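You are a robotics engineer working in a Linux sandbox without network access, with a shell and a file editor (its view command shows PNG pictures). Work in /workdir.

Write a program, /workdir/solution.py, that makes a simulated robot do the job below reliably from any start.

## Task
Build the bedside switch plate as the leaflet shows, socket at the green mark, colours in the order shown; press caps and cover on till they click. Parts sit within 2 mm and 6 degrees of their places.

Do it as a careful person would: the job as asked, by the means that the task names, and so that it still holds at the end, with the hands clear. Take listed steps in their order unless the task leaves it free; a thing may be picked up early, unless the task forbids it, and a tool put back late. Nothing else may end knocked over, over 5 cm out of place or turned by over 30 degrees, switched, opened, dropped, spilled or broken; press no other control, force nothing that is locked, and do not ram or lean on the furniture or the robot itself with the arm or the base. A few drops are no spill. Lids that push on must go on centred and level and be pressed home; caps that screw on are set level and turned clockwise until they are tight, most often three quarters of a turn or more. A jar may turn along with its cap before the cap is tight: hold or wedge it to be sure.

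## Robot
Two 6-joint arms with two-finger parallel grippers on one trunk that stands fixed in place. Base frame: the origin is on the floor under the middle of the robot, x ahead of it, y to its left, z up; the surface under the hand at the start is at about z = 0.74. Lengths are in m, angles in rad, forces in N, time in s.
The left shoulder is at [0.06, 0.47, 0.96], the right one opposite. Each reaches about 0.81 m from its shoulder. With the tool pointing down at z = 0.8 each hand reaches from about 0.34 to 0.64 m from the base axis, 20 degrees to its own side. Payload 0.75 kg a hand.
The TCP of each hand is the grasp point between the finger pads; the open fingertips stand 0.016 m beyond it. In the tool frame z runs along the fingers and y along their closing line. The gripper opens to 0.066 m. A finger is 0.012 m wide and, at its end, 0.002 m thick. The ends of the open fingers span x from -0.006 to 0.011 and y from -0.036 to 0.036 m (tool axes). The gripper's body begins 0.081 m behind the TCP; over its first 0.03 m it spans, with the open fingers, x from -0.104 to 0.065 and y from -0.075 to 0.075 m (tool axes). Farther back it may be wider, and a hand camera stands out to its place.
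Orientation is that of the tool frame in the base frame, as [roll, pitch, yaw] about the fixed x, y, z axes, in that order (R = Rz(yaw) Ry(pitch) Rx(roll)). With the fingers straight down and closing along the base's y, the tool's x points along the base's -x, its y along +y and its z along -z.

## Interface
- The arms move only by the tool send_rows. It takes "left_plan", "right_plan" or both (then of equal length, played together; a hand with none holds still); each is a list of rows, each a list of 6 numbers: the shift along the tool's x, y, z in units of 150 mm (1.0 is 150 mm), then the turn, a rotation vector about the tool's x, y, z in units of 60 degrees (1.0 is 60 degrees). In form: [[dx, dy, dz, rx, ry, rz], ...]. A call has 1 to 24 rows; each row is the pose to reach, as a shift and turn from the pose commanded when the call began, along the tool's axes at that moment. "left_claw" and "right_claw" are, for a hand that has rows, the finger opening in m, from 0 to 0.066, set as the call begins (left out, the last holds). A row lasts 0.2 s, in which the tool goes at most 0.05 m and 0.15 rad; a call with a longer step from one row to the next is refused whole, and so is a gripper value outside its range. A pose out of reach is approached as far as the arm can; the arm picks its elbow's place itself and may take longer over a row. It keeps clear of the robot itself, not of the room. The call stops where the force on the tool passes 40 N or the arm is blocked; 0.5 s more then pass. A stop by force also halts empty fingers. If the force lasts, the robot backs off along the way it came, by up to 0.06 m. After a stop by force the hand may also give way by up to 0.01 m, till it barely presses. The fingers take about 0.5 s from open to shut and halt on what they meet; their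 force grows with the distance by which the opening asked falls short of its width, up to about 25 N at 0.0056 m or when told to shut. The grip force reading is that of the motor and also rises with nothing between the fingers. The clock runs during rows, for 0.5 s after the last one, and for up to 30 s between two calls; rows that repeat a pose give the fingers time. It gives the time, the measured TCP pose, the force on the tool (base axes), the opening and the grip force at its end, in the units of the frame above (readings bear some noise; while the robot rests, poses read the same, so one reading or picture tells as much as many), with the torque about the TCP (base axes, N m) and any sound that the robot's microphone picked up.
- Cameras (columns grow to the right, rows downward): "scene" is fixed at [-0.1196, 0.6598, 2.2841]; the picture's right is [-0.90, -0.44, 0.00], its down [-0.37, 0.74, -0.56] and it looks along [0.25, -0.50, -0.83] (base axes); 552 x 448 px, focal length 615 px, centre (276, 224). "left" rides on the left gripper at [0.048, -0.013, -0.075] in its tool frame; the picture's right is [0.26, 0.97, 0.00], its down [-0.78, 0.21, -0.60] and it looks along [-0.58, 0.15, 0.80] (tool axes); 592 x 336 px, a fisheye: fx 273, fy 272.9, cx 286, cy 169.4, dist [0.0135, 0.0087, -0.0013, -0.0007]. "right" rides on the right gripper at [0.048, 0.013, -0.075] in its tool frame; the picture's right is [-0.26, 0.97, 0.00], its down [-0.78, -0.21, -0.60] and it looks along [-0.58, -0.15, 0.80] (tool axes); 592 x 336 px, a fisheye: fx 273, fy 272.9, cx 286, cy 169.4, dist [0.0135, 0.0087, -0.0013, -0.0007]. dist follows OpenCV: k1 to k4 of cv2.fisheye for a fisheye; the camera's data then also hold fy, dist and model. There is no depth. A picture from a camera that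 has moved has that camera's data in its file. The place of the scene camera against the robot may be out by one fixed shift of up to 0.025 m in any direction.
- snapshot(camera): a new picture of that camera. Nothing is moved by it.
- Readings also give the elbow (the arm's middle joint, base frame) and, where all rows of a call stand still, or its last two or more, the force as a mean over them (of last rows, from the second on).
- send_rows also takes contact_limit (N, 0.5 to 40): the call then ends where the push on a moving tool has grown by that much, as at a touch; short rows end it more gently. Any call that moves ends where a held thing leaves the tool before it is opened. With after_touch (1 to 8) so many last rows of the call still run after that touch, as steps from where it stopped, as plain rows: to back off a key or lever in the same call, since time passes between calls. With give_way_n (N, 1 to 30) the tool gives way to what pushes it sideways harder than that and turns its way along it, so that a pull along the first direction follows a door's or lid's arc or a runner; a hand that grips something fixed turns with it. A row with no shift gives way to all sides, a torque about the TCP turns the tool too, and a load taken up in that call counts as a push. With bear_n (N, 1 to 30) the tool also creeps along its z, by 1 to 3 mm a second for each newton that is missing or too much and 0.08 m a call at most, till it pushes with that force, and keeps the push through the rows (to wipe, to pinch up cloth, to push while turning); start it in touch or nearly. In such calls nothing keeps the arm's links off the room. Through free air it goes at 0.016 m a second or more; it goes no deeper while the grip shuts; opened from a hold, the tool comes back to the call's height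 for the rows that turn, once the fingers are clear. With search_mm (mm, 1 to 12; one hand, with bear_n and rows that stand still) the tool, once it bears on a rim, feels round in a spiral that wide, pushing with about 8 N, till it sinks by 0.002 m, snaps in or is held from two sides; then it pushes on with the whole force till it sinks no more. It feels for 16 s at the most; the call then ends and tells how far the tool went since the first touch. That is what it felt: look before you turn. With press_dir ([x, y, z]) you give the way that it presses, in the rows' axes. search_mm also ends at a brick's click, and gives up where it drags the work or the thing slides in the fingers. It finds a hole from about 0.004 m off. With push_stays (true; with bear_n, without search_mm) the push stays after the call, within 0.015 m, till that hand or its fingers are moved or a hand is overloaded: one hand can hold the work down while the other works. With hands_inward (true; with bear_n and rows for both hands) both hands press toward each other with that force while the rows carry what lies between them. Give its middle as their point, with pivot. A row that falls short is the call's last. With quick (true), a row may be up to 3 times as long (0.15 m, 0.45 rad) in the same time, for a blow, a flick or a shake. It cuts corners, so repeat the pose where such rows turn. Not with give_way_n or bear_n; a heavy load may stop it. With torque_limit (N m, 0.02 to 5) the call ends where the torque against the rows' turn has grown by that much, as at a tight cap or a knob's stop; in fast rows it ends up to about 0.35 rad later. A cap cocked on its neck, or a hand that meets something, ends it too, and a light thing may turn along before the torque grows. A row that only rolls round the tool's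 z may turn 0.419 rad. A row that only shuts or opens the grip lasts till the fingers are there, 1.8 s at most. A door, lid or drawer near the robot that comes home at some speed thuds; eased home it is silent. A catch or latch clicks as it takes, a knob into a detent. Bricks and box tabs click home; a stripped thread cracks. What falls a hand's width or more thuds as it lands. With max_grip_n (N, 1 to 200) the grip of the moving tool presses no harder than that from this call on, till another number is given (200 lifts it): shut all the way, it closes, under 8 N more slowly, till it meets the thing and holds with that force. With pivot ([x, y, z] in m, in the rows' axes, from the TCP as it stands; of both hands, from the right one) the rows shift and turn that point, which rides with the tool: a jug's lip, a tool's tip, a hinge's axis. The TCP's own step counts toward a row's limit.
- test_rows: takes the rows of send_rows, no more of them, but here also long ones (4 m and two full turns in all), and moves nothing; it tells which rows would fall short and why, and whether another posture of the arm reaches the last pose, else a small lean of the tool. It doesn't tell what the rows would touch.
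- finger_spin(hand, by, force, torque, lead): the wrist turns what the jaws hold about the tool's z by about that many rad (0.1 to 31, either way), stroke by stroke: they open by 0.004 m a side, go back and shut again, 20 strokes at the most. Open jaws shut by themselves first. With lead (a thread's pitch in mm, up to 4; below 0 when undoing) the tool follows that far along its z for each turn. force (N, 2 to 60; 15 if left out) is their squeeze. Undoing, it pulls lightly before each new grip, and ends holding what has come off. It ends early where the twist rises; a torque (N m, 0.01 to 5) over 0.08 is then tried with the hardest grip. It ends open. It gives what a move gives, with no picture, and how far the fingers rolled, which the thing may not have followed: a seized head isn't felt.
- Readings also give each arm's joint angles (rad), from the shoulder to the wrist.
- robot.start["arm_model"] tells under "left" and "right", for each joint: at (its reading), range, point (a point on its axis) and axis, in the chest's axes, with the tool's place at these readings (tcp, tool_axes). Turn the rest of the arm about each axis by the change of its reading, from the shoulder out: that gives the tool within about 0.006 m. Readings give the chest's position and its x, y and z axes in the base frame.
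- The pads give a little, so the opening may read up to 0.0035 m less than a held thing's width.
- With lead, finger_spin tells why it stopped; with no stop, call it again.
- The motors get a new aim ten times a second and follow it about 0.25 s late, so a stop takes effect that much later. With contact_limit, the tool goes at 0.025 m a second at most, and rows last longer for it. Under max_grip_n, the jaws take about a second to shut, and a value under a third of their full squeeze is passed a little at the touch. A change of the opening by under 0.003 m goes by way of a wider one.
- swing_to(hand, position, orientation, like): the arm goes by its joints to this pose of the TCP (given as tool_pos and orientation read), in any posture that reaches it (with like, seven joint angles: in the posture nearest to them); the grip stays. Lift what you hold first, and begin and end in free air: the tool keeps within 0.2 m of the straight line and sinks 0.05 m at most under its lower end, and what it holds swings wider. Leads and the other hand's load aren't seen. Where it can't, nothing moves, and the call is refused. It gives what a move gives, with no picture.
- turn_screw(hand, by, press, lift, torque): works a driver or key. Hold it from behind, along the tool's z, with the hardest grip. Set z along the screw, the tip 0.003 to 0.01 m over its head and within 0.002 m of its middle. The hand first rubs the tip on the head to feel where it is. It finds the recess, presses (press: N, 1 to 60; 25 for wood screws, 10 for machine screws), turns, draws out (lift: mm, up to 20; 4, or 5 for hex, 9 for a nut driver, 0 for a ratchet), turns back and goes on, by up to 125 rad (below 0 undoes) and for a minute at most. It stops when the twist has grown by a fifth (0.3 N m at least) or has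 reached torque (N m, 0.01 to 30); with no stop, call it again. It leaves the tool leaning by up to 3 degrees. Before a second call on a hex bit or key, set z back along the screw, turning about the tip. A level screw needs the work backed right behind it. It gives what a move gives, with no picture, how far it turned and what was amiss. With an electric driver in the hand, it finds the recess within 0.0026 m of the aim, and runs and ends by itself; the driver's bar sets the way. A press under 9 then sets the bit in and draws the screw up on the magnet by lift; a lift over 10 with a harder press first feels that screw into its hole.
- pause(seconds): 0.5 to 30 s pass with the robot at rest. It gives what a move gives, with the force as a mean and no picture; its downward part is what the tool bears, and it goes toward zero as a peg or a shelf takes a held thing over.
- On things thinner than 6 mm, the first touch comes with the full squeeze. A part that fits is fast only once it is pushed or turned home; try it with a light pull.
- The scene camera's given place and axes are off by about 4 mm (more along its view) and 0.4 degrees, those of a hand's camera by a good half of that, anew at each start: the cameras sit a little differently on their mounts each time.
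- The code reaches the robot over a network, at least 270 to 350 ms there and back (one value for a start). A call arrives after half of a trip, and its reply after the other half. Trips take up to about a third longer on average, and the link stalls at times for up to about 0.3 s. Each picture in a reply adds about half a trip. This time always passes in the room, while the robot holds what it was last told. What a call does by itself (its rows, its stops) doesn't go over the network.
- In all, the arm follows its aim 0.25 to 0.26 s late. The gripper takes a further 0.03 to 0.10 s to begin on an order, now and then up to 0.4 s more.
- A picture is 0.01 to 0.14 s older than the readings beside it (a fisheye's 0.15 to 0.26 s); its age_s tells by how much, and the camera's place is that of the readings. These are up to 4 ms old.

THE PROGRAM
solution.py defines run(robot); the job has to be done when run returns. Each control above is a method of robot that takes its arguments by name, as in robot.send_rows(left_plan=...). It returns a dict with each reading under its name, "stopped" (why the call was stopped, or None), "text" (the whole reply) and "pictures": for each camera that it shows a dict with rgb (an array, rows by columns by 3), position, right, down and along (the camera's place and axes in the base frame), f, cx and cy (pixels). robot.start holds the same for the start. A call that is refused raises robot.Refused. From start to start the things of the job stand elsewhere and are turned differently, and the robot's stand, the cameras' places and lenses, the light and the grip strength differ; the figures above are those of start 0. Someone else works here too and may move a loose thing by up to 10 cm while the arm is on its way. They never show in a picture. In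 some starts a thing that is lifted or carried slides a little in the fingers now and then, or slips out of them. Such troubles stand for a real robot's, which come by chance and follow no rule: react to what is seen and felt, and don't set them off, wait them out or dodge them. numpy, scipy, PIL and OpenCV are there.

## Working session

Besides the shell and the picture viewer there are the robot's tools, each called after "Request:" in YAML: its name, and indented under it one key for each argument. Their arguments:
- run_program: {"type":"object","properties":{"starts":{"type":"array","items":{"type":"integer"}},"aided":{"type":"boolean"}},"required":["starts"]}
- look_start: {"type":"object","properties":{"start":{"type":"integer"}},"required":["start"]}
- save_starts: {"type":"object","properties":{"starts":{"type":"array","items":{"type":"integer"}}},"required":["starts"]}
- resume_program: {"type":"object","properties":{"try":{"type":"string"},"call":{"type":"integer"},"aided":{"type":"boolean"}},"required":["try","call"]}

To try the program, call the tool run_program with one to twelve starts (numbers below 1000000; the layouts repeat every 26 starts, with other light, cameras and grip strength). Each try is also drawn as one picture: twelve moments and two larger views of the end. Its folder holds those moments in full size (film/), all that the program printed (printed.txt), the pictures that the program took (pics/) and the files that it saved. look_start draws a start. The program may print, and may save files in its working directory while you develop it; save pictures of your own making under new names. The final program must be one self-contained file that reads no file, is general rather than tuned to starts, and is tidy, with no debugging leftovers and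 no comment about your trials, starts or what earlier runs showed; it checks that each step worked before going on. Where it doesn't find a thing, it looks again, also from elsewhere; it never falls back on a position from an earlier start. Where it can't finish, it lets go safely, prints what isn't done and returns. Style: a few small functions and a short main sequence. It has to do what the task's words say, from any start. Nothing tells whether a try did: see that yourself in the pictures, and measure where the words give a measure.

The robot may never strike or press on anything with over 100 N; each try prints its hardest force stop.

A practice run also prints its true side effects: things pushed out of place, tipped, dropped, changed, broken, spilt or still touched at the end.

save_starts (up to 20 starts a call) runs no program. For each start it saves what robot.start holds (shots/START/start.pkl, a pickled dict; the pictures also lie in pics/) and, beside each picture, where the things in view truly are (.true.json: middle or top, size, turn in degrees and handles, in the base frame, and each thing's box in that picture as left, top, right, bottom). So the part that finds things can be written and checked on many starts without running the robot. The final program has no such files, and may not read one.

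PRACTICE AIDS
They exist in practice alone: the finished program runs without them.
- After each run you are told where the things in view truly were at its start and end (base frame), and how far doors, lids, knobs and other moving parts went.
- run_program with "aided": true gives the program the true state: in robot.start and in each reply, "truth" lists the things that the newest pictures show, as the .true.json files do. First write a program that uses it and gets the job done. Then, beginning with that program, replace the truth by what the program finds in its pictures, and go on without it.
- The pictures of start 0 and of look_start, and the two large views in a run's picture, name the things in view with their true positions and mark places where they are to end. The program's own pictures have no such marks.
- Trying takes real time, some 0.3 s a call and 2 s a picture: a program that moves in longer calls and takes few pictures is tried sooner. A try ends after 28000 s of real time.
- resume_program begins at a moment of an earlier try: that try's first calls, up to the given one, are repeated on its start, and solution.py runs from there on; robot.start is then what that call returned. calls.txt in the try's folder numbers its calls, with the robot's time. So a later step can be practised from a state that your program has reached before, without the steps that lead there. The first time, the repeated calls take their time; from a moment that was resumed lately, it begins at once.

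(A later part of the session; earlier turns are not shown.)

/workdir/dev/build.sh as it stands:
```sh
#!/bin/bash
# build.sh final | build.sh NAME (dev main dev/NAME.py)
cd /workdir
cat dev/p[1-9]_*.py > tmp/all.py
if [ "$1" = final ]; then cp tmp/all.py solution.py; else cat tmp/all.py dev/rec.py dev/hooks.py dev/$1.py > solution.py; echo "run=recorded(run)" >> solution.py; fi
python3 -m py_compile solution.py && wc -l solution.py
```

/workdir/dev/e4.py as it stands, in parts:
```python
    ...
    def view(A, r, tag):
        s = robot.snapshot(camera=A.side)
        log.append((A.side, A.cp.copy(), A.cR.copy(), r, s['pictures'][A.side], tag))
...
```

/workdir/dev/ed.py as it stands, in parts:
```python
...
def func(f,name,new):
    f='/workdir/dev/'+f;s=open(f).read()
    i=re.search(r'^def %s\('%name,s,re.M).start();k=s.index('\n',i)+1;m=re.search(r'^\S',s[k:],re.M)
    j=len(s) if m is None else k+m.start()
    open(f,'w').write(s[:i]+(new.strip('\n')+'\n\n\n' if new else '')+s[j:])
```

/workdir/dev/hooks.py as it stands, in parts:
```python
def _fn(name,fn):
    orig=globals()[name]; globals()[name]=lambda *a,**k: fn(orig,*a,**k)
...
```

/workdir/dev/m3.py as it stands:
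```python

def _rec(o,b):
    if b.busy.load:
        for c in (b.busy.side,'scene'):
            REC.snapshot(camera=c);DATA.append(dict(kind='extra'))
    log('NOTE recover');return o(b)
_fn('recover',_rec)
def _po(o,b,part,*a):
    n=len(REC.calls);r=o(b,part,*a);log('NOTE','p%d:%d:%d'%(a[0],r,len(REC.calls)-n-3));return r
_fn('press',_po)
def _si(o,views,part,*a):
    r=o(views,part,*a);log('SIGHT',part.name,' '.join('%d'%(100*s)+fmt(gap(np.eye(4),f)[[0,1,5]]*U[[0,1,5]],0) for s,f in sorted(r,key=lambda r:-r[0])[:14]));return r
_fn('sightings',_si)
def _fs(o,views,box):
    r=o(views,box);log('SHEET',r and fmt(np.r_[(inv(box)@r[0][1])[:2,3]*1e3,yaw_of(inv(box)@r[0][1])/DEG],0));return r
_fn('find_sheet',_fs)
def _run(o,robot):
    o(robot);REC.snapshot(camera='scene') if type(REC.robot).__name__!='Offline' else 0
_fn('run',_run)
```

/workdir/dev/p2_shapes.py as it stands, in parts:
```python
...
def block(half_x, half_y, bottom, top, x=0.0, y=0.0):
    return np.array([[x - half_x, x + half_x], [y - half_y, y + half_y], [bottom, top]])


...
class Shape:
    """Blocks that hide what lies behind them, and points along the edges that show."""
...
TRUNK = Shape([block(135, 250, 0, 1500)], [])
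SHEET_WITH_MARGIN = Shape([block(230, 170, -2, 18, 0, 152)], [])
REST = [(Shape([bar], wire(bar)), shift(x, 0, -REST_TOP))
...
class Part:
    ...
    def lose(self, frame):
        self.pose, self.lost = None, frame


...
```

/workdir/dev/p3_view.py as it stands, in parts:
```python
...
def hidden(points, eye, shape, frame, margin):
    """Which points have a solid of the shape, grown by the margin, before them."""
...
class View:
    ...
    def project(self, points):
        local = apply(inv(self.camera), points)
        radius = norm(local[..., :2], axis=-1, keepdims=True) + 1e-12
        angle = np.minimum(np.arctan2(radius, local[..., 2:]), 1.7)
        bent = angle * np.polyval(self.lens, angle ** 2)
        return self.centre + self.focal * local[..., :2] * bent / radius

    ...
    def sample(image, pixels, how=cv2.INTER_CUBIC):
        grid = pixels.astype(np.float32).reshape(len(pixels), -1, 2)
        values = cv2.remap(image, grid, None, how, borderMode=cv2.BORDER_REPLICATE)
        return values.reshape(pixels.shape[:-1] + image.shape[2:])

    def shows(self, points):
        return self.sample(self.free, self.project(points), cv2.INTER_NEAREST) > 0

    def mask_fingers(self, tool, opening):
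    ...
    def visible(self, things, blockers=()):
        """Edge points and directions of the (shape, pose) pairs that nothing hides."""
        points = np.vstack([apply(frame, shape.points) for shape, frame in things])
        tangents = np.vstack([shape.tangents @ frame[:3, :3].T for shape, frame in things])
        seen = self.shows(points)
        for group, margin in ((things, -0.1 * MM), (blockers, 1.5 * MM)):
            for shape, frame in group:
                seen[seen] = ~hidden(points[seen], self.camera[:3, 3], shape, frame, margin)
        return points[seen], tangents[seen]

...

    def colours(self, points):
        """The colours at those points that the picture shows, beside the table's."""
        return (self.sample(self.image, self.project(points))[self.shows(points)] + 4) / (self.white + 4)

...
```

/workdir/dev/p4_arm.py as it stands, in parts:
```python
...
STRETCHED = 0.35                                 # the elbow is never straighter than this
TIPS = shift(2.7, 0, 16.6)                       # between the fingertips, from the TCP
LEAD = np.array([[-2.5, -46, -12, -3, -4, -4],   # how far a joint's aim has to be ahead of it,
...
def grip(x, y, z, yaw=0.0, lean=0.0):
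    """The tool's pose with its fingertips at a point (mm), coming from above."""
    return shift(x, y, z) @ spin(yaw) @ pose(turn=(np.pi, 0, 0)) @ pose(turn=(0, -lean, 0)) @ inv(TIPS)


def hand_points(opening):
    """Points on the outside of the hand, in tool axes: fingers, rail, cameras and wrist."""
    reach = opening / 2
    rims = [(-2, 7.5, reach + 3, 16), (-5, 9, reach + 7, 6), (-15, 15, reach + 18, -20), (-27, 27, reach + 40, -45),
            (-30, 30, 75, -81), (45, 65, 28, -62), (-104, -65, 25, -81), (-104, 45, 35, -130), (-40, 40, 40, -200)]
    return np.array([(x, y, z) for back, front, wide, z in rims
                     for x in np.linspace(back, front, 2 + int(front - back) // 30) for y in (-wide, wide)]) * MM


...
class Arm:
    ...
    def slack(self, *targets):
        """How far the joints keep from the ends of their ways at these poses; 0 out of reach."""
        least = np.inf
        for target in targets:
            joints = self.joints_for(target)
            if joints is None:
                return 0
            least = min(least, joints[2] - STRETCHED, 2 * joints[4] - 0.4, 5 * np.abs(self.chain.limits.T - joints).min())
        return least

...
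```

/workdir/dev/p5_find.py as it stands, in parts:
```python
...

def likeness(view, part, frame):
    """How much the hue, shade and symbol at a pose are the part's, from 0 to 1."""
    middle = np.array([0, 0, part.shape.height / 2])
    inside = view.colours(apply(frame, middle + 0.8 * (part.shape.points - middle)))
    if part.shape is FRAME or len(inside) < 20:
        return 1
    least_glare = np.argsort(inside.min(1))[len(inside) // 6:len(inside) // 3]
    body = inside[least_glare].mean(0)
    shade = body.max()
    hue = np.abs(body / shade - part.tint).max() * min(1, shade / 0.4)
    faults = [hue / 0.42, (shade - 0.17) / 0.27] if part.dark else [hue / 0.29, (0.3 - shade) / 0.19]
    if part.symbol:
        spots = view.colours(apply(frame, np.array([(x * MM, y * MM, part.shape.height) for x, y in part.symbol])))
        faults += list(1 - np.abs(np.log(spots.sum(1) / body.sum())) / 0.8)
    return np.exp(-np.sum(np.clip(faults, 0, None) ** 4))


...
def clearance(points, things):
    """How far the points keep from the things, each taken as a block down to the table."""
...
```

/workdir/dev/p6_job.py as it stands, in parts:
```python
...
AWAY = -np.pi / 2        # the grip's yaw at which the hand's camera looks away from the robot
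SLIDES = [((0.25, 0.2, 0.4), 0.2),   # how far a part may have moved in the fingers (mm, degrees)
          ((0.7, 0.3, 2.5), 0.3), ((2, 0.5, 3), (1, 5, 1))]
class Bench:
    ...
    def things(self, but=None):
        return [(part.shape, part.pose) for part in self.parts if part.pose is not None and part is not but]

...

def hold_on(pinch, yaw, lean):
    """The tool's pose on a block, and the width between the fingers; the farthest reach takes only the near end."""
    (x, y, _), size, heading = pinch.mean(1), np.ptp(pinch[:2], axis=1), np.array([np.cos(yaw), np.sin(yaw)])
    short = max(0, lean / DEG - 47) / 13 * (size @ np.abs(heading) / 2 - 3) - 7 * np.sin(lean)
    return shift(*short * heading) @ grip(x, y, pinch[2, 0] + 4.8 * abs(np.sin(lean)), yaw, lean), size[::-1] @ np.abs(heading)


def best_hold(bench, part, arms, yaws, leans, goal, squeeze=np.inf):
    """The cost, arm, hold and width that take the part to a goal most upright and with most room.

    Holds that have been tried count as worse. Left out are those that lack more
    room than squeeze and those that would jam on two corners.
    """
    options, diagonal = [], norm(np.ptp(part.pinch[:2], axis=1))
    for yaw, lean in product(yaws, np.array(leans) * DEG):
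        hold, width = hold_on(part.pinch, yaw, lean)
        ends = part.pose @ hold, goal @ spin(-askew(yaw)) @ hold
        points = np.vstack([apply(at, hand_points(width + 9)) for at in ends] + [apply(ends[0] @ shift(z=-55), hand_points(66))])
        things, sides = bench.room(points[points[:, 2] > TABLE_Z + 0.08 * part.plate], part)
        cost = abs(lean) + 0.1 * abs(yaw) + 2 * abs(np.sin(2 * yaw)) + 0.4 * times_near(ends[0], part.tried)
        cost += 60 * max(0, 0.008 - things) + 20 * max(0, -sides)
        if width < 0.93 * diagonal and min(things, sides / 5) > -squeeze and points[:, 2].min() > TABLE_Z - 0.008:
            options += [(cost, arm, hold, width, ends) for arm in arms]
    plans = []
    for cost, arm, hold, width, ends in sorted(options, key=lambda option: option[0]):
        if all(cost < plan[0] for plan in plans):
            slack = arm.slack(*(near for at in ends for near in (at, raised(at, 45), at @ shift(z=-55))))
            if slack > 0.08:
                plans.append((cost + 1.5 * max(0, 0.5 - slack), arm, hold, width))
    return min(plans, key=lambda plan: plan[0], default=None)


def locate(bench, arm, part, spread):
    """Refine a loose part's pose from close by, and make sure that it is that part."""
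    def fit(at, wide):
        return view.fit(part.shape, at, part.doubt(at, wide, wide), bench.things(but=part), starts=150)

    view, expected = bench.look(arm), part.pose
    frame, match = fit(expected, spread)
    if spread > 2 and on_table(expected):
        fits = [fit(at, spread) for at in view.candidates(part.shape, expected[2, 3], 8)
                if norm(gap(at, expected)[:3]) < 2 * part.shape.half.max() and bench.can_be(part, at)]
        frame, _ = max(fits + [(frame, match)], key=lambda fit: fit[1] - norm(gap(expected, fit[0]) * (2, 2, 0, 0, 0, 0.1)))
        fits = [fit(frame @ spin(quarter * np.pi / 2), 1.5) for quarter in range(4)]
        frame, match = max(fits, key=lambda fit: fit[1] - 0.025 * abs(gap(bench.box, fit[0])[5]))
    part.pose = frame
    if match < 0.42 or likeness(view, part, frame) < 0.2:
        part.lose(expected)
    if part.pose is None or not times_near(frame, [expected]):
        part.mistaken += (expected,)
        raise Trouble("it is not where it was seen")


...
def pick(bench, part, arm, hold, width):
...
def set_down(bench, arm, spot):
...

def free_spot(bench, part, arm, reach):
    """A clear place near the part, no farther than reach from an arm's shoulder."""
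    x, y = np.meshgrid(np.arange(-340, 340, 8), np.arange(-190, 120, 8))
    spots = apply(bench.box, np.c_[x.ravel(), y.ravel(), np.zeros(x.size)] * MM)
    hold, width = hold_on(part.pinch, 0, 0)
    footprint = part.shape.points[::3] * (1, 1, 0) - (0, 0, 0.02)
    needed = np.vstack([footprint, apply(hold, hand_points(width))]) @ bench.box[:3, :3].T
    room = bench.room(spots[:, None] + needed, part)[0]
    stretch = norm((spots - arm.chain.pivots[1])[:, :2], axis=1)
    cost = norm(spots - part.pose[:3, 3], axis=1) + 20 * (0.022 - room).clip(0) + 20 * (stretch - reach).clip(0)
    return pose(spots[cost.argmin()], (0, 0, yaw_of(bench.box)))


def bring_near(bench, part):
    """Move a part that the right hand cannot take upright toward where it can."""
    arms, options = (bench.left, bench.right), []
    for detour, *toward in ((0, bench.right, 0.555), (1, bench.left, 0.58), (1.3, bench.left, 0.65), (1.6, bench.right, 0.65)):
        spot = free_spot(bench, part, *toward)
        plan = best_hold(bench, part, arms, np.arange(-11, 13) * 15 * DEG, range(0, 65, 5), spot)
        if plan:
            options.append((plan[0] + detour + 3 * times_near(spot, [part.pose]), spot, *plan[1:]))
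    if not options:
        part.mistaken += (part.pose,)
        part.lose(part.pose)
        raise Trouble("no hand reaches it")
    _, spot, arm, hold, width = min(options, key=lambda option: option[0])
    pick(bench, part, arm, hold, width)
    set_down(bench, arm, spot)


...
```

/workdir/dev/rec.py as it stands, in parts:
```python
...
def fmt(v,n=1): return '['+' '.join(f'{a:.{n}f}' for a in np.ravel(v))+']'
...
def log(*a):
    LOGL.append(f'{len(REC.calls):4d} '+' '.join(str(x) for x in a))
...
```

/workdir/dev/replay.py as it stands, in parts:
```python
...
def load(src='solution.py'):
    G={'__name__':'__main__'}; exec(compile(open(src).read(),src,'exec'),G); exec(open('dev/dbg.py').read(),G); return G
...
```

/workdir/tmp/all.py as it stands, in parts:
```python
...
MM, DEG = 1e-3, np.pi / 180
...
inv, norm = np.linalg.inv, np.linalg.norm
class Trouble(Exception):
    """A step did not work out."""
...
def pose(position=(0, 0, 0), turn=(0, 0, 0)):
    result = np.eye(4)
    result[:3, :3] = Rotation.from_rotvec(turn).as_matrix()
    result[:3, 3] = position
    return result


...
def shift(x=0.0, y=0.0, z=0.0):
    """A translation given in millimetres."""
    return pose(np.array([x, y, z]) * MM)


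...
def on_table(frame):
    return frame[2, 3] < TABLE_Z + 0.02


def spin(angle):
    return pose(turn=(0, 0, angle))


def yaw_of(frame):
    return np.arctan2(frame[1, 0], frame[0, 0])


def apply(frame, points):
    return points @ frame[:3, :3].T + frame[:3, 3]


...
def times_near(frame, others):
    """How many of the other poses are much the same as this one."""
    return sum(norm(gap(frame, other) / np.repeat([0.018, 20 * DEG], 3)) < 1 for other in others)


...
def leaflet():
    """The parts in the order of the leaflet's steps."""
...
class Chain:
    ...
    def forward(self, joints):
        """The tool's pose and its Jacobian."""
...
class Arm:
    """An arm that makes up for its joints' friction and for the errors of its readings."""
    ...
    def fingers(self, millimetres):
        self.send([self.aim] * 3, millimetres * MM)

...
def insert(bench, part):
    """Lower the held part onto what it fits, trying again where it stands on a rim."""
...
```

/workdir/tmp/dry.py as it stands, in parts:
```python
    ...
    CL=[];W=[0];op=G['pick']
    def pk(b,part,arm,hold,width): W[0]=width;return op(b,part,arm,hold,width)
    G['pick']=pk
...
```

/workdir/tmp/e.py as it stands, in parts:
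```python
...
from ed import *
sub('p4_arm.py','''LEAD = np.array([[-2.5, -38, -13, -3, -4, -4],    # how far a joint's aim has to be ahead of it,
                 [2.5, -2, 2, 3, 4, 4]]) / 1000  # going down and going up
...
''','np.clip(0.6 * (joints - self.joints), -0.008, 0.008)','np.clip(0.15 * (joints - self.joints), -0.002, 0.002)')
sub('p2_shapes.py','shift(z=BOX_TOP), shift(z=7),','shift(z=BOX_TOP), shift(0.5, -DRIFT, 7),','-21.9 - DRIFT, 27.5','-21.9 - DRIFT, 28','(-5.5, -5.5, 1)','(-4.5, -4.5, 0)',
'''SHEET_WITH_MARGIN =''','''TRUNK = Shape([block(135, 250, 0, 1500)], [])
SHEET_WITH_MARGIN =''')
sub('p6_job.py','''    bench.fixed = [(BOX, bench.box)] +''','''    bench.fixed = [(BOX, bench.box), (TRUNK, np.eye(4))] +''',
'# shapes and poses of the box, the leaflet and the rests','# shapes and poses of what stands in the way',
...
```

View /workdir/tmp/a.png

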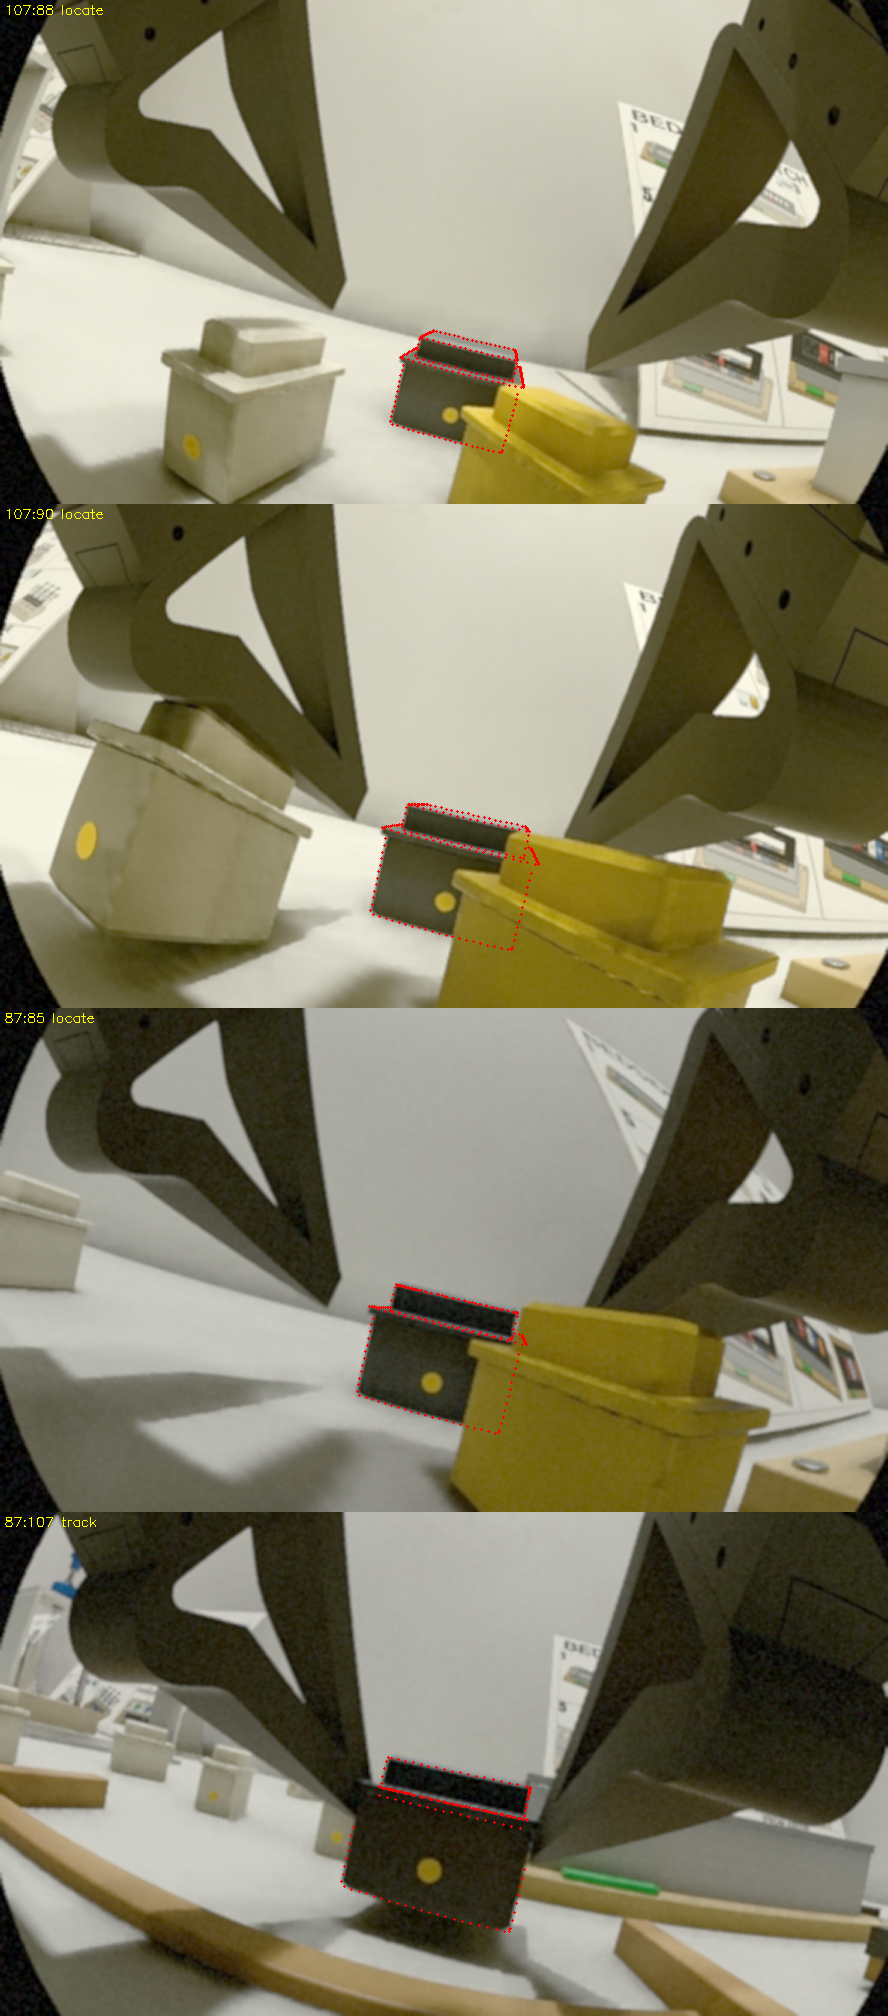

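```bash
cd /workdir && cat > tmp/k1.py <<'E'
import sys;sys.path.insert(0,'dev')
from replay import *
G=load();globals().update({k:v for k,v in G.items() if k!='__name__'})
from types import SimpleNamespace as NS
st=pickle.load(open('shots/0/start.pkl','rb'));st.setdefault('text','')
R=NS(start=st)
A={s:Arm(R,s) for s in('left','right')}
c=A['left'].chain
print(c.pivots.round(3),c.limits)
for q in (0,.1,.15,.2,.25,.3,.35,.43,.5,.6):
    t=c.forward(np.array([0,1.3,q,0,1,0]))[0]
    w=t[:3,3]-t[:3,2]*((c.home[:3,3]-c.pivots[4])@c.home[:3,2])
    print(q,round(norm(w-c.pivots[1]),4),end='; ')
print((c.home[:3,3]-c.pivots[4])@c.home[:3,2])
P=leaflet()
for s in range(20):
    T={}
    for f in glob.glob(f'shots/{s}/pics/*.true.json'):
        d=json.load(open(f));d=d if isinstance(d,list) else d.get('things',d)
        for t in d:
            if 'centre' in t and 'yaw' in t: T[(t['name'],tuple(np.round(t['centre'],3)))]=t
    o=[]
    for t in T.values():
        p=[p for p in P if p.name in t['name']]
        if not p: continue
        d=[norm((np.array(t['centre'])-A[a].chain.pivots[1])[:2]) for a in A]
        if min(d)>.675: o.append('%s %d/%d y%d'%(p[0].name[:6],d[0]*1e3,d[1]*1e3,t['yaw']))
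    print(s,o)
E
python3 tmp/k1.py
```

```text
[[ 0.06  0.47  0.91]
 [ 0.06  0.47  0.96]
 [ 0.17  0.22  1.1 ]
 [ 0.25  0.04  1.15]
 [ 0.29 -0.04  1.17]
 [ 0.29 -0.04  1.07]] [[-3.05  3.05]
 [-1.82  1.22]
 [ 0.03  3.11]
 [-3.05  3.05]
 [-1.83  2.2 ]
 [-3.05  3.05]]
0 0.6029; 0.1 0.6051; 0.15 0.6056; 0.2 0.6058; 0.25 0.6055; 0.3 0.6049; 0.35 0.6039; 0.43 0.6016; 0.5 0.5987; 0.6 0.5934; 0.1997266261301346
0 ['socket 699/695 y-110']
1 ['socket 717/769 y-108']
2 []
3 ['socket 729/775 y-100']
4 ['switch 714/756 y-64']
5 []
6 []
7 []
8 []
9 ['socket 743/729 y-116']
10 ['switch 696/752 y-120']
11 ['switch 678/827 y-57']
12 ['lamp m 698/693 y-105']
13 []
14 ['socket 691/786 y-91', 'lamp m 723/702 y-76']
15 []
16 []
17 []
18 []
19 ['switch 676/840 y-119']
```

```bash
cd /workdir && ls runs/024_start87/pics | grep scene; ls runs/024_start87/film; python3 - <<'E'
import cv2,glob,numpy as np
fs=sorted(glob.glob('runs/024_start87/pics/*scene.png'))
print(fs)
ims=[cv2.resize(cv2.imread(f)[110:290,130:370],None,fx=3,fy=3,interpolation=cv2.INTER_CUBIC) for f in fs[1:3]]
cv2.imwrite('tmp/a.png',np.hstack(ims))
E
```

```text
000_scene.json
000_scene.png
134_scene.json
134_scene.png
158_scene.json
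158_scene.png
188_scene.json
188_scene.png
209_scene.json
209_scene.png
222_scene.json
222_scene.png
00_0s.png
01_20s.png
02_53s.png
03_70s.png
04_119s.png
05_186s.png
06_220s.png
07_287s.png
08_324s.png
09_376s.png
10_449s.png
11_475s.png
['runs/024_start87/pics/000_scene.png', 'runs/024_start87/pics/134_scene.png', 'runs/024_start87/pics/158_scene.png', 'runs/024_start87/pics/188_scene.png', 'runs/024_start87/pics/209_scene.png', 'runs/024_start87/pics/222_scene.png']
```

View /workdir/runs/024_start87/film.png

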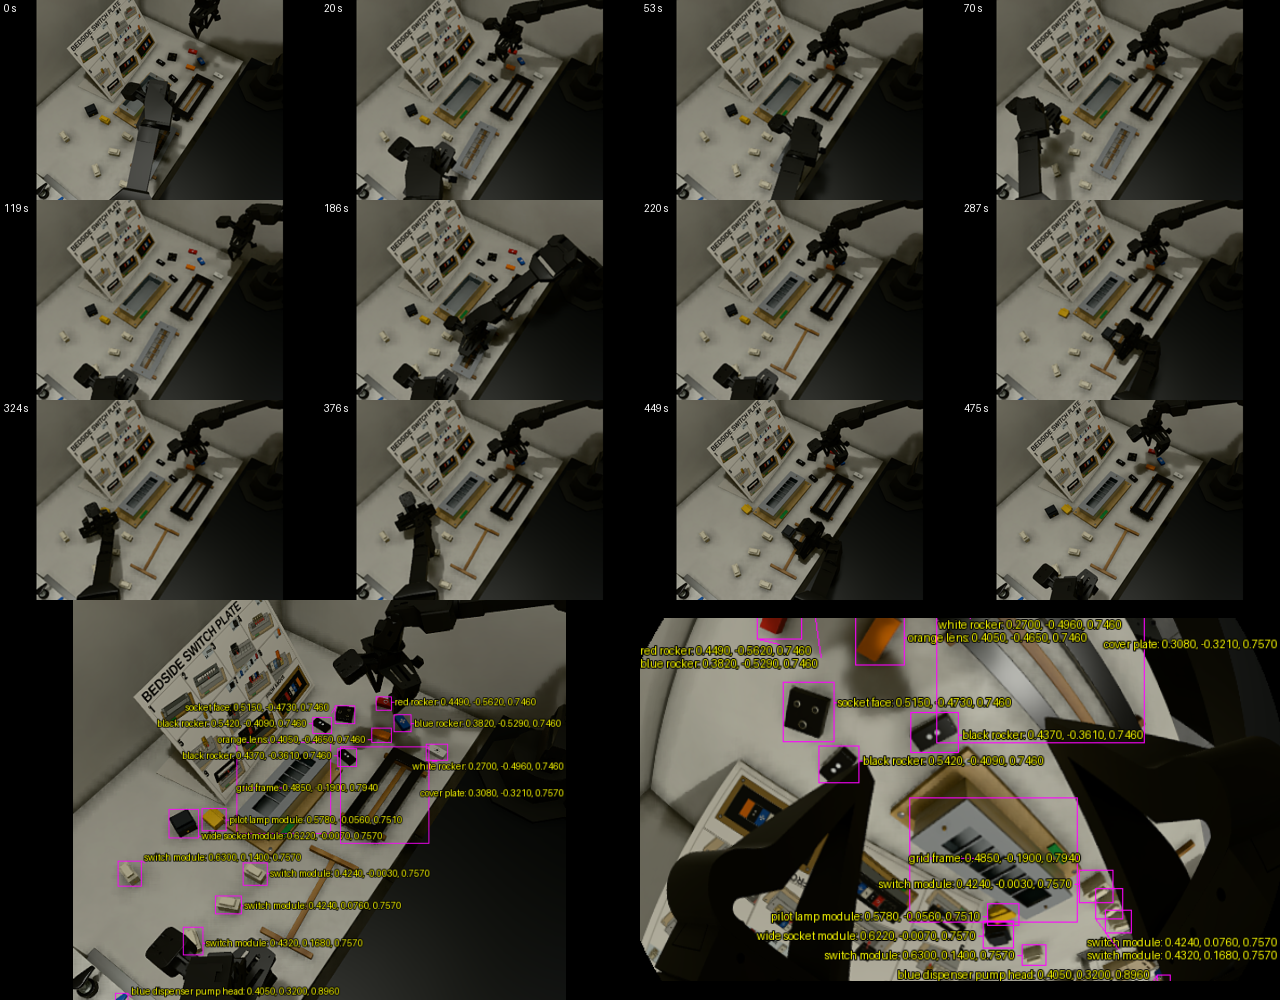

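```bash
cd /workdir && cat > tmp/k2.py <<'E'
import pickle,glob,numpy as np
for f in sorted(glob.glob('runs/02[134]_*/log.pkl')):
    st,calls=pickle.load(open(f,'rb'))
    o=[]
    for s in ('left','right'):
        J=np.array([c[2][s+'_joint angles'] for c in calls if isinstance(c[2],dict) and s+'_joint angles' in c[2]])
        i=J[:,0].argmax();o.append(J[i,:2])
    t=set(l for c in calls if isinstance(c[2],dict) for l in c[2].get('text','').split('\n') if 'leant' in l or 'meet' in l or 'touch' in l)
    print(f[5:-8],*o,[x[:60] for x in t][:3])
E
python3 tmp/k2.py
```

```text
021_start61 [1.361 0.932] [1.183 0.738] []
021_start78 [1.218 0.836] [1.009 0.712] []
021_start79 [1.321 0.855] [1.161 0.637] []
021_start80 [1.208 0.49 ] [1.042 0.623] []
021_start82 [1.286 0.874] [1.175 0.808] []
021_start83 [1.201 0.463] [1.134 0.707] []
021_start84 [1.262 0.86 ] [1.159 0.73 ] []
021_start85 [1.21  0.941] [1.079 0.677] []
021_start86 [1.258 0.771] [1.14 0.77] []
021_start87 [1.358 0.937] [1.073 0.716] []
023_start61 [1.363 0.984] [1.073 0.709] []
023_start86 [1.374 0.801] [1.126 0.766] ['left hand out of reach, approached as far as the arm can: ro']
023_start87 [1.388 1.014] [1.079 0.714] []
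023_start88 [1.307 0.902] [1.18 0.75] []
023_start89 [1.33  0.939] [1.103 0.967] []
023_start90 [1.272 0.969] [1.101 0.703] []
023_start91 [1.213 0.471] [1.079 0.663] []
023_start92 [1.344 1.021] [1.208 0.764] []
023_start93 [1.337 0.855] [1.056 0.703] []
023_start94 [1.311 0.857] [0.998 0.595] []
024_start104 [1.196 0.846] [1.007 0.721] []
024_start105 [1.347 1.044] [1.072 0.625] []
024_start107 [1.124 0.869] [1.007 0.771] []
024_start108 [1.281 0.915] [1.101 0.682] []
024_start118 [1.339 1.03 ] [1.218 0.812] []
024_start87 [1.381 1.002] [1.079 0.714] ['left hand out of reach, approached as far as the arm can: ro', 'left hand out of reach, approached as far as the arm can: ro', 'the left wrist leant on something, up to 4 N']
024_start88 [1.264 0.845] [1.192 0.745] []
024_start89 [1.29  0.934] [1.018 0.574] []
024_start90 [1.25  0.515] [1.077 0.965] []
024_start95 [1.208 0.45 ] [1.002 0.579] []
024_start96 [1.241 0.983] [1.222 0.953] []
024_start97 [1.243 0.874] [1.033 0.618] []
```

```bash
cd /workdir && python3 - <<'E'
import sys
sys.path.insert(0,'dev'); from ed import *
sub('p4_arm.py','''TIPS = shift''','''INWARD = 1.35                                    # swung in farther, the upper arm meets the trunk
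TIPS = shift''',
'''            least = min(least, joints[2] - STRETCHED, 2 * joints[4] - 0.4, 5 * np.abs(self.chain.limits.T - joints).min())
''','''            to_limit = min(INWARD - joints[0], np.abs(self.chain.limits.T - joints).min())
            least = min(least, joints[2] - STRETCHED, 2 * joints[4] - 0.4, 5 * to_limit)
''',
'''            (-30, 30, 75, -81), (45, 65, 28, -62), (-104, -65, 25, -81), (-104, 45, 35, -130), (-40, 40, 40, -200)]''',
'''            (-30, 30, 75, -81), (45, 65, 28, -62), (45, 65, 9, -62), (-104, -65, 25, -81), (-104, 45, 35, -130),
            (-40, 40, 40, -200)]''')
sub('p5_find.py','''def likeness(view, part, frame):''','''def likeness(view, part, frame, blockers=()):''',
'''    inside = view.colours(apply(frame, middle + 0.8 * (part.shape.points - middle)))
''','''    inside = view.colours(apply(frame, middle + 0.8 * (part.shape.points - middle)), blockers)
''')
sub('p3_view.py','''    def shows(self, points):
        return self.sample(self.free, self.project(points), cv2.INTER_NEAREST) > 0
''','''    def shows(self, points, things=(), blockers=()):
        """Which points are in the picture, not behind the things and not even nearly behind the blockers."""
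        seen = self.sample(self.free, self.project(points), cv2.INTER_NEAREST) > 0
        for group, margin in ((things, -0.1 * MM), (blockers, 1.5 * MM)):
            for shape, frame in group:
                seen[seen] = ~hidden(points[seen], self.camera[:3, 3], shape, frame, margin)
        return seen
''','''        seen = self.shows(points)
        for group, margin in ((things, -0.1 * MM), (blockers, 1.5 * MM)):
            for shape, frame in group:
                seen[seen] = ~hidden(points[seen], self.camera[:3, 3], shape, frame, margin)
        return points[seen]''','''        seen = self.shows(points, things, blockers)
        return points[seen]''',
'''    def colours(self, points):''','''    def colours(self, points, blockers=()):''',
'''[self.shows(points)] + 4)''','''[self.shows(points, (), blockers)] + 4)''')
sub('p6_job.py','''    if match < 0.42 or likeness(view, part, frame) < 0.2:''','''    if match < 0.42 or likeness(view, part, frame, bench.things(but=part)) < 0.2:''',
'''        points = np.vstack([apply(at, hand_points(width + 9)) for at in ends] + [apply(ends[0] @ shift(z=-55), hand_points(66))])
''','''        points = np.vstack([apply(ends[0], approach_points(width)), apply(ends[1], hand_points(width + 9))])
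''',
'''        cost = abs(lean) + 0.1 * abs(yaw) + 2 * abs(np.sin(2 * yaw)) + 0.4 * times_near(ends[0], part.tried)
        cost += 60 * max(0, 0.008 - things) + 20 * max(0, -sides)
''','''        cost = abs(lean) + 4 * max(0, lean - 40 * DEG) + 0.1 * abs(yaw) + 2 * abs(np.sin(2 * yaw))
        cost += 60 * max(0, 0.008 - things) + 20 * max(0, -sides) + 0.4 * times_near(ends[0], part.tried)
''',
'''                plans.append((cost + 1.5 * max(0, 0.5 - slack), arm, hold, width))''',
'''                plans.append((cost + 1.5 * max(0, 0.5 - slack) + 5 * max(0, 0.17 - slack), arm, hold, width))''',
'''def best_hold(''','''def approach_points(width):
    """Points of the hand on its way to a grip of this width, in the axes of that grip."""
    return np.vstack([hand_points(width + 9), apply(shift(z=-20), hand_points(width + 9)), apply(shift(z=-55), hand_points(66))])


def best_hold(''')
func('p6_job.py','free_spot','''def free_spot(bench, part, hold, width, arm, reach, lanes):
    """A place near the part with room for it and the hand, within an arm's reach and off the lanes."""
    x, y = np.meshgrid(np.arange(-340, 340, 8), np.arange(-190, 120, 8))
    spots = apply(bench.box, np.c_[x.ravel(), y.ravel(), np.zeros(x.size)] * MM)
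    footprint, hand = (spots[:, None] + points @ bench.box[:3, :3].T for points in (
        part.shape.points[::3] * (1, 1, 0) - (0, 0, 0.02), apply(hold, hand_points(width))))
    room = np.min([bench.room(footprint, part)[0], bench.room(hand, part)[0], clearance(footprint, lanes)], axis=0)
    stretch = norm((spots - arm.chain.pivots[1])[:, :2], axis=1)
    cost = norm(spots - part.pose[:3, 3], axis=1) + 20 * (0.022 - room).clip(0) + 20 * (stretch - reach).clip(0)
    return pose(spots[cost.argmin()], (0, 0, yaw_of(bench.box)))
''')
func('p6_job.py','bring_near','''def plan_shift(bench, part, lanes=()):
    """The spot, arm, hold and width that move a part toward where the right hand can take it upright."""
    arms, options = (bench.left, bench.right), []
    for detour, *toward in ((0, bench.right, 0.555), (1, bench.left, 0.58), (1.3, bench.left, 0.65), (1.6, bench.right, 0.65)):
        plan = 0, None, *hold_on(part.pinch, 0, 0)
        for _ in range(2):
            if plan and all(detour < option[0] for option in options):
                spot = free_spot(bench, part, *plan[2:], *toward, lanes)
                plan = best_hold(bench, part, arms, np.arange(-11, 13) * 15 * DEG, range(0, 65, 5), spot)
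                if plan:
                    options.append((plan[0] + detour + 3 * times_near(spot, [part.pose]), spot, *plan[1:]))
    if not options:
        part.mistaken += (part.pose,)
        part.lose(part.pose)
        raise Trouble(f"no hand reaches the {part.name}")
    return min(options, key=lambda option: option[0])[1:]


def bring_near(bench, part, lanes=()):
    """Move a part toward the right hand, and before it the loose parts that stand in the hand's lane."""
    spot, arm, hold, width = plan_shift(bench, part, lanes)
    points = apply(part.pose @ hold, approach_points(width))
    in_the_way = [other for other in bench.parts if not (lanes or other is part or other.pose is None or other.plate)
                  and on_table(other.pose) and clearance(points, [(other.shape, other.pose)]) < MM]
    for other in in_the_way:
        bring_near(bench, other, [(LANE, part.pose @ spin(yaw_of(hold)) @ shift(50))])
    if in_the_way:
        spot, arm, hold, width = plan_shift(bench, part)
    pick(bench, part, arm, hold, width)
    set_down(bench, arm, spot)
''')
sub('p2_shapes.py','''SHEET_WITH_MARGIN =''','''LANE = Shape([block(85, 40, 0, 20)], [])   # what a hand that leans far needs of the table
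SHEET_WITH_MARGIN =''')
E
cat >> dev/m3.py <<'E'
def _ps(o,b,part,*a):
    r=o(b,part,*a);spot,arm,hold,width=r
    log('PLAN',part.name,arm.side,'lean%d'%round(np.degrees(np.arccos(-hold[2,2]))),'yaw%d'%round(yaw_of(hold)/DEG),fmt(spot[:2,3]*1e3,0),
        'room %d %d'%(1e3*b.room(apply(part.pose@hold,approach_points(width)),part)[0],1e3*b.room(apply(spot@hold,hand_points(width+9)),part)[0]),
        'slack %.2f %.2f'%(arm.slack(part.pose@hold),arm.slack(spot@hold)));return r
_fn('plan_shift',_ps)
E
cat >> tmp/dry.py <<'E'
    if os.environ.get('P'):
        for l in L:
            if ' PLAN' in l: print(s,l[5:])
E
dev/build.sh m3 && time (echo 3 9 1 14 | P=1 xargs -P2 -n2 python3 tmp/dry.py | sort -sn | cut -c1-220)
```

```text
1402 solution.py
1 71s cl17@8 16 r0 l25 l45 r25 r0 r8 l15 r0 l15 r0 l20 r0 l25 r0 r0 r4 r8 r0 r0 r0 r0 r0 r0 []
1 PLAN socket module left lean45 yaw-90 [527 134] room -4 0 slack 0.18 0.72
1 PLAN lamp module left lean25 yaw-90 [351 -10] room 25 27 slack 0.62 0.91
1 PLAN socket module left lean45 yaw-90 [335 118] room 18 21 slack 0.18 0.65
1 PLAN socket module right lean25 yaw0 [343 -66] room 8 13 slack 0.52 0.60
1 PLAN switch module left lean15 yaw180 [359 -66] room 8 19 slack 0.85 0.54
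1 PLAN switch module left lean15 yaw180 [359 -66] room 33 19 slack 1.11 0.54
1 PLAN switch module left lean20 yaw-90 [359 -66] room 38 11 slack 0.59 0.39
1 PLAN switch module left lean25 yaw-90 [359 -66] room 103 11 slack 0.72 0.46
3 73s cl56@1 16 r0 l25 l60 r35 r12 r25 r4 r0 l20 r0 l20 r0 l20 r0 l35 r0 r12 r0 r0 r0 r16 r0 r0 r0 []
3 PLAN socket module left lean50 yaw-105 [409 -42] room -4 17 slack 0.27 0.82
3 PLAN switch module left lean25 yaw-90 [409 -42] room 21 34 slack 0.62 0.48
3 PLAN socket module left lean60 yaw-90 [433 78] room 1 1 slack 0.22 0.98
3 PLAN socket module right lean35 yaw0 [385 -170] room 13 16 slack 0.54 0.75
3 PLAN switch module right lean25 yaw0 [409 -162] room 7 8 slack 0.51 0.78
3 PLAN switch module left lean20 yaw-90 [401 -34] room 15 36 slack 0.84 0.51
3 PLAN switch module left lean20 yaw-90 [401 -34] room 49 36 slack 0.73 0.51
3 PLAN switch module left lean20 yaw-90 [401 -34] room 75 36 slack 1.02 0.51
3 PLAN lamp module left lean35 yaw180 [409 -42] room 58 19 slack 0.54 0.88
9 56s cl39@10 16 r0 l55 l30 r0 r8 l0 r0 l0 r0 l0 r0 l25 r0 r35 r0 r0 r12 r0 r12 r0 r0 r0 r0 []
9 PLAN socket module left lean55 yaw-90 [559 54] room 5 6 slack 0.17 0.87
9 PLAN socket module left lean30 yaw-90 [351 -2] room 9 28 slack 0.49 0.80
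9 PLAN switch module left lean0 yaw0 [367 -10] room 29 22 slack 0.83 0.56
9 PLAN switch module left lean0 yaw180 [367 -10] room 40 22 slack 1.16 0.52
9 PLAN switch module left lean0 yaw-90 [359 -10] room 37 34 slack 1.11 0.57
9 PLAN switch module left lean25 yaw-90 [375 -18] room 70 40 slack 0.46 0.79
9 PLAN lamp module right lean35 yaw-90 [375 -18] room 0 36 slack 0.42 0.95
14 70s cl4@12 16 r0 l40 r0 l20 r0 r8 l0 r0 l0 r0 l0 r0 r40 r0 r15 r0 r0 r0 r4 r0 r0 r0 r0 r0 []
14 PLAN socket module left lean40 yaw-90 [375 -66] room 2 24 slack 0.17 0.54
14 PLAN switch module left lean20 yaw180 [359 -82] room 30 13 slack 0.52 0.56
14 PLAN switch module left lean0 yaw0 [375 -18] room 30 22 slack 1.07 0.45
14 PLAN switch module left lean0 yaw-90 [367 -10] room 27 26 slack 1.14 0.53
14 PLAN switch module left lean0 yaw90 [367 -10] room 72 29 slack 1.27 0.55
14 PLAN lamp module right lean40 yaw-90 [375 -18] room -11 32 slack 0.13 0.81
14 PLAN socket face right lean15 yaw-90 [487 -426] room 7 15 slack 0.49 0.37
14 PLAN blue rocker right lean0 yaw0 [471 -522] room -13 28 slack 0.73 1.08
real	2m21.982s
user	4m27.861s
sys	0m2.605s
```

```bash
cd /workdir && python3 - <<'E'
import sys
sys.path.insert(0,'dev'); from ed import *
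func('p6_job.py','hold_on','''def hold_on(pinch, yaw, lean):
    """The tool's pose on a block, and the width between the fingers.

    More than the full lean gains no reach; the fingers move toward the near end instead.
    """
    (x, y, _), size, heading = pinch.mean(1), np.ptp(pinch[:2], axis=1), np.array([np.cos(yaw), np.sin(yaw)])
    lean, share = min(lean, FULL_LEAN), max(0, lean - FULL_LEAN) / (20 * DEG)
    short = share * (size @ np.abs(heading) / 2 - 2) - 7 * np.sin(lean)
    tool = shift(*short * heading) @ grip(x, y, pinch[2, 0] + 4.8 * abs(np.sin(lean)), yaw, lean)
    return tool, size[::-1] @ np.abs(heading)
''')
sub('p6_job.py','''SLIDES = [''','''FULL_LEAN = 45 * DEG
SLIDES = [''','range(0, 65, 5), spot)','range(0, 70, 5), spot)',
'''    for detour, *toward in ((0, bench.right, 0.555), (1, bench.left, 0.58), (1.3, bench.left, 0.65), (1.6, bench.right, 0.65)):
''','''    zones = (0, bench.right, 0.555), (1, bench.left, 0.58), (1.3, bench.left, 0.65), (1.6, bench.right, 0.65)
    for detour, *toward in zones[1:] if lanes else zones:
''')
sub('m3.py',"'lean%d'%round(np.degrees(np.arccos(-hold[2,2])))","'lean%d s%d'%(round(np.degrees(np.arccos(-hold[2,2]))),1e3*(spin(-yaw_of(hold))@hold@TIPS)[0,3])")
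E
dev/build.sh m3 && time (echo 3 9 1 4 12 8 | P=1 xargs -P2 -n3 python3 tmp/dry.py | sort -sn | cut -c1-220)
```

```text
1409 solution.py
Not fitted: socket module, switch module, switch module, switch module, switch module, switch module, lamp module, socket face, red rocker, black rocker, white rocker, blue rocker, black rocker, orange lens, cover plate 
1 57s cl17@8 16 r0 l25 l45 l30 r0 r8 l0 r0 l0 r0 l0 r0 l0 r0 l0 r0 r4 r8 r0 r0 r0 r0 r0 r0 []
1 PLAN socket module left lean45 s-4 yaw-90 [527 134] room -4 0 slack 0.18 0.72
1 PLAN lamp module left lean25 s-2 yaw-90 [343 150] room 25 33 slack 0.62 0.67
1 PLAN socket module left lean45 s-4 yaw-90 [599 102] room 18 12 slack 0.18 0.78
1 PLAN socket module left lean30 s-3 yaw-90 [351 -26] room 20 28 slack 0.52 0.71
1 PLAN switch module left lean0 s0 yaw0 [383 -18] room 8 22 slack 0.62 0.40
1 PLAN switch module left lean0 s0 yaw0 [359 -2] room 18 27 slack 1.02 0.66
1 PLAN switch module left lean0 s0 yaw180 [343 6] room 15 19 slack 1.16 0.74
1 PLAN switch module left lean0 s0 yaw180 [359 -2] room 75 22 slack 0.86 0.62
1 PLAN lamp module left lean0 s0 yaw-90 [343 6] room 61 11 slack 1.20 0.75
3 174s cl51@1 1 r0 l20 l45 l45 l45 l45 l45 l45 l45 ['TROUBLE the fingers did not close on it', 'TROUBLE the fingers did not close on it', 'TROUBLE the fingers did not close on it', 'TROUBLE the fingers did not close on i
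3 PLAN socket module left lean45 s1 yaw-105 [409 -42] room -4 23 slack 0.18 0.91
3 PLAN switch module left lean20 s-2 yaw-90 [393 110] room 20 12 slack 0.47 0.92
3 PLAN socket module left lean45 s1 yaw-105 [409 -42] room 11 23 slack 0.18 0.91
3 PLAN socket module left lean45 s1 yaw-105 [409 -42] room 11 23 slack 0.18 0.91
3 PLAN socket module left lean45 s1 yaw-105 [409 -42] room 11 23 slack 0.18 0.91
3 PLAN socket module left lean45 s1 yaw-105 [409 -42] room 11 23 slack 0.18 0.91
3 PLAN socket module left lean45 s20 yaw-105 [417 -50] room 1 15 slack 0.37 0.81
3 PLAN socket module left lean45 s1 yaw-105 [409 -42] room 11 23 slack 0.18 0.91
3 PLAN socket module left lean45 s20 yaw-105 [417 -50] room 1 15 slack 0.37 0.81
4 41s cl25@7 16 r0 l15 r0 r12 r12 l0 r0 l0 r0 l45 r0 l35 r0 r0 r0 r0 r8 r8 r0 r0 r0 []
4 PLAN socket module left lean15 s-1 yaw-90 [351 -26] room 15 40 slack 0.51 0.70
4 PLAN switch module left lean0 s0 yaw0 [367 -10] room 31 22 slack 0.85 0.56
4 PLAN switch module left lean0 s0 yaw180 [351 -2] room 53 22 slack 1.29 0.65
4 PLAN switch module left lean45 s0 yaw180 [375 -18] room 17 15 slack 0.11 0.64
4 PLAN lamp module left lean35 s-4 yaw180 [375 -18] room 7 28 slack 0.51 0.67
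8 36s cl25@7 16 r0 l0 r0 r8 l0 r0 l0 r0 l0 r0 l30 r0 l35 r0 r8 r4 r0 r0 r16 r0 r0 r0 []
8 PLAN socket module left lean0 s0 yaw0 [351 -18] room 10 18 slack 0.40 0.58
8 PLAN switch module left lean0 s0 yaw0 [367 -10] room 24 22 slack 0.68 0.56
8 PLAN switch module left lean0 s0 yaw0 [367 -10] room 15 22 slack 0.96 0.56
8 PLAN switch module left lean0 s0 yaw-90 [351 -2] room 58 12 slack 1.26 0.66
8 PLAN switch module left lean30 s-3 yaw180 [375 -18] room 8 28 slack 0.46 0.79
8 PLAN lamp module left lean35 s-4 yaw180 [375 -18] room 8 26 slack 0.50 0.67
9 47s cl39@10 16 r0 l45 l0 r0 r8 l0 r0 l0 r0 l0 r0 l25 r0 r35 r0 r0 r12 r0 r12 r0 r0 r0 r0 []
9 PLAN socket module left lean45 s15 yaw-90 [511 110] room 6 5 slack 0.09 0.83
9 PLAN socket module left lean0 s0 yaw0 [351 -2] room 25 15 slack 0.48 0.69
9 PLAN switch module left lean0 s0 yaw0 [367 -10] room 29 22 slack 0.83 0.56
9 PLAN switch module left lean0 s0 yaw180 [367 -10] room 40 22 slack 1.16 0.52
9 PLAN switch module left lean0 s0 yaw-90 [359 -10] room 37 34 slack 1.11 0.57
9 PLAN switch module left lean25 s-2 yaw-90 [375 -18] room 70 40 slack 0.46 0.79
9 PLAN lamp module right lean35 s-4 yaw-90 [375 -18] room 0 36 slack 0.42 0.95
12 49s cl34@8 16 r0 l25 r12 r20 r4 l25 r0 l20 r0 l25 r0 l20 r0 l40 r0 r30 r12 r0 r0 r4 r0 r0 r0 r0 []
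12 PLAN socket module left lean25 s-2 yaw-90 [409 -42] room 20 30 slack 0.48 0.48
12 PLAN switch module right lean20 s-2 yaw0 [409 -42] room 10 12 slack 0.43 1.04
12 PLAN switch module left lean25 s-2 yaw-90 [409 -42] room 33 37 slack 0.81 0.48
12 PLAN switch module left lean20 s-2 yaw-90 [409 -42] room 36 37 slack 0.65 0.39
12 PLAN switch module left lean25 s-2 yaw-90 [409 -42] room 34 37 slack 1.14 0.48
12 PLAN switch module left lean20 s-2 yaw-90 [409 -42] room 57 37 slack 0.95 0.39
12 PLAN lamp module left lean40 s-4 yaw-90 [409 -42] room 10 32 slack 0.21 0.65
12 PLAN socket face right lean30 s-3 yaw0 [609 -386] room 16 17 slack 0.46 0.71
real	4m39.153s
user	6m41.342s
sys	0m4.087s
```

```bash
cd /workdir && sed -i 's/def pk(b,part,arm,hold,width): W\[0\]=width;/def pk(b,part,arm,hold,width): W[0]=hold_on(part.pinch,yaw_of(hold)-askew(yaw_of(hold)),0)[1];/' tmp/dry.py && time (echo 3 14 | P=1 xargs -P2 -n1 python3 tmp/dry.py | sort -sn | cut -c1-220)
```

```text
3 73s cl53@1 16 r0 l20 l45 r12 r25 r4 l20 r0 l20 r0 l20 r0 l20 r0 l35 r0 r12 r0 r0 r0 r16 r0 r0 r0 []
3 PLAN socket module left lean45 s1 yaw-105 [409 -42] room -4 23 slack 0.18 0.91
3 PLAN switch module left lean20 s-2 yaw-90 [393 110] room 20 12 slack 0.47 0.92
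3 PLAN socket module left lean45 s1 yaw-105 [409 -42] room 11 23 slack 0.18 0.91
3 PLAN switch module right lean25 s-2 yaw0 [409 -42] room 7 8 slack 0.51 0.93
3 PLAN switch module left lean20 s-2 yaw-90 [401 -34] room 12 36 slack 0.92 0.51
3 PLAN switch module left lean20 s-2 yaw-90 [401 -34] room 15 36 slack 0.84 0.51
3 PLAN switch module left lean20 s-2 yaw-90 [401 -34] room 49 36 slack 0.73 0.51
3 PLAN switch module left lean20 s-2 yaw-90 [401 -34] room 75 36 slack 1.02 0.51
3 PLAN lamp module left lean35 s-4 yaw180 [409 -42] room 58 19 slack 0.54 0.88
14 65s cl4@12 16 r0 l40 r0 l20 r0 r8 l0 r0 l0 r0 l0 r0 r40 r0 r15 r0 r0 r0 r4 r0 r0 r0 r0 r0 []
14 PLAN socket module left lean40 s-4 yaw-90 [375 -66] room 2 24 slack 0.17 0.54
14 PLAN switch module left lean20 s-2 yaw180 [359 -82] room 30 13 slack 0.52 0.56
14 PLAN switch module left lean0 s0 yaw0 [375 -18] room 30 22 slack 1.07 0.45
14 PLAN switch module left lean0 s0 yaw-90 [367 -10] room 27 26 slack 1.14 0.53
14 PLAN switch module left lean0 s0 yaw90 [367 -10] room 72 29 slack 1.27 0.55
14 PLAN lamp module right lean40 s-4 yaw-90 [375 -18] room -11 32 slack 0.13 0.81
14 PLAN socket face right lean15 s-1 yaw-90 [487 -426] room 7 15 slack 0.49 0.37
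14 PLAN blue rocker right lean0 s0 yaw0 [471 -522] room -13 28 slack 0.73 1.08
real	1m13.509s
user	2m16.609s
sys	0m1.301s
```

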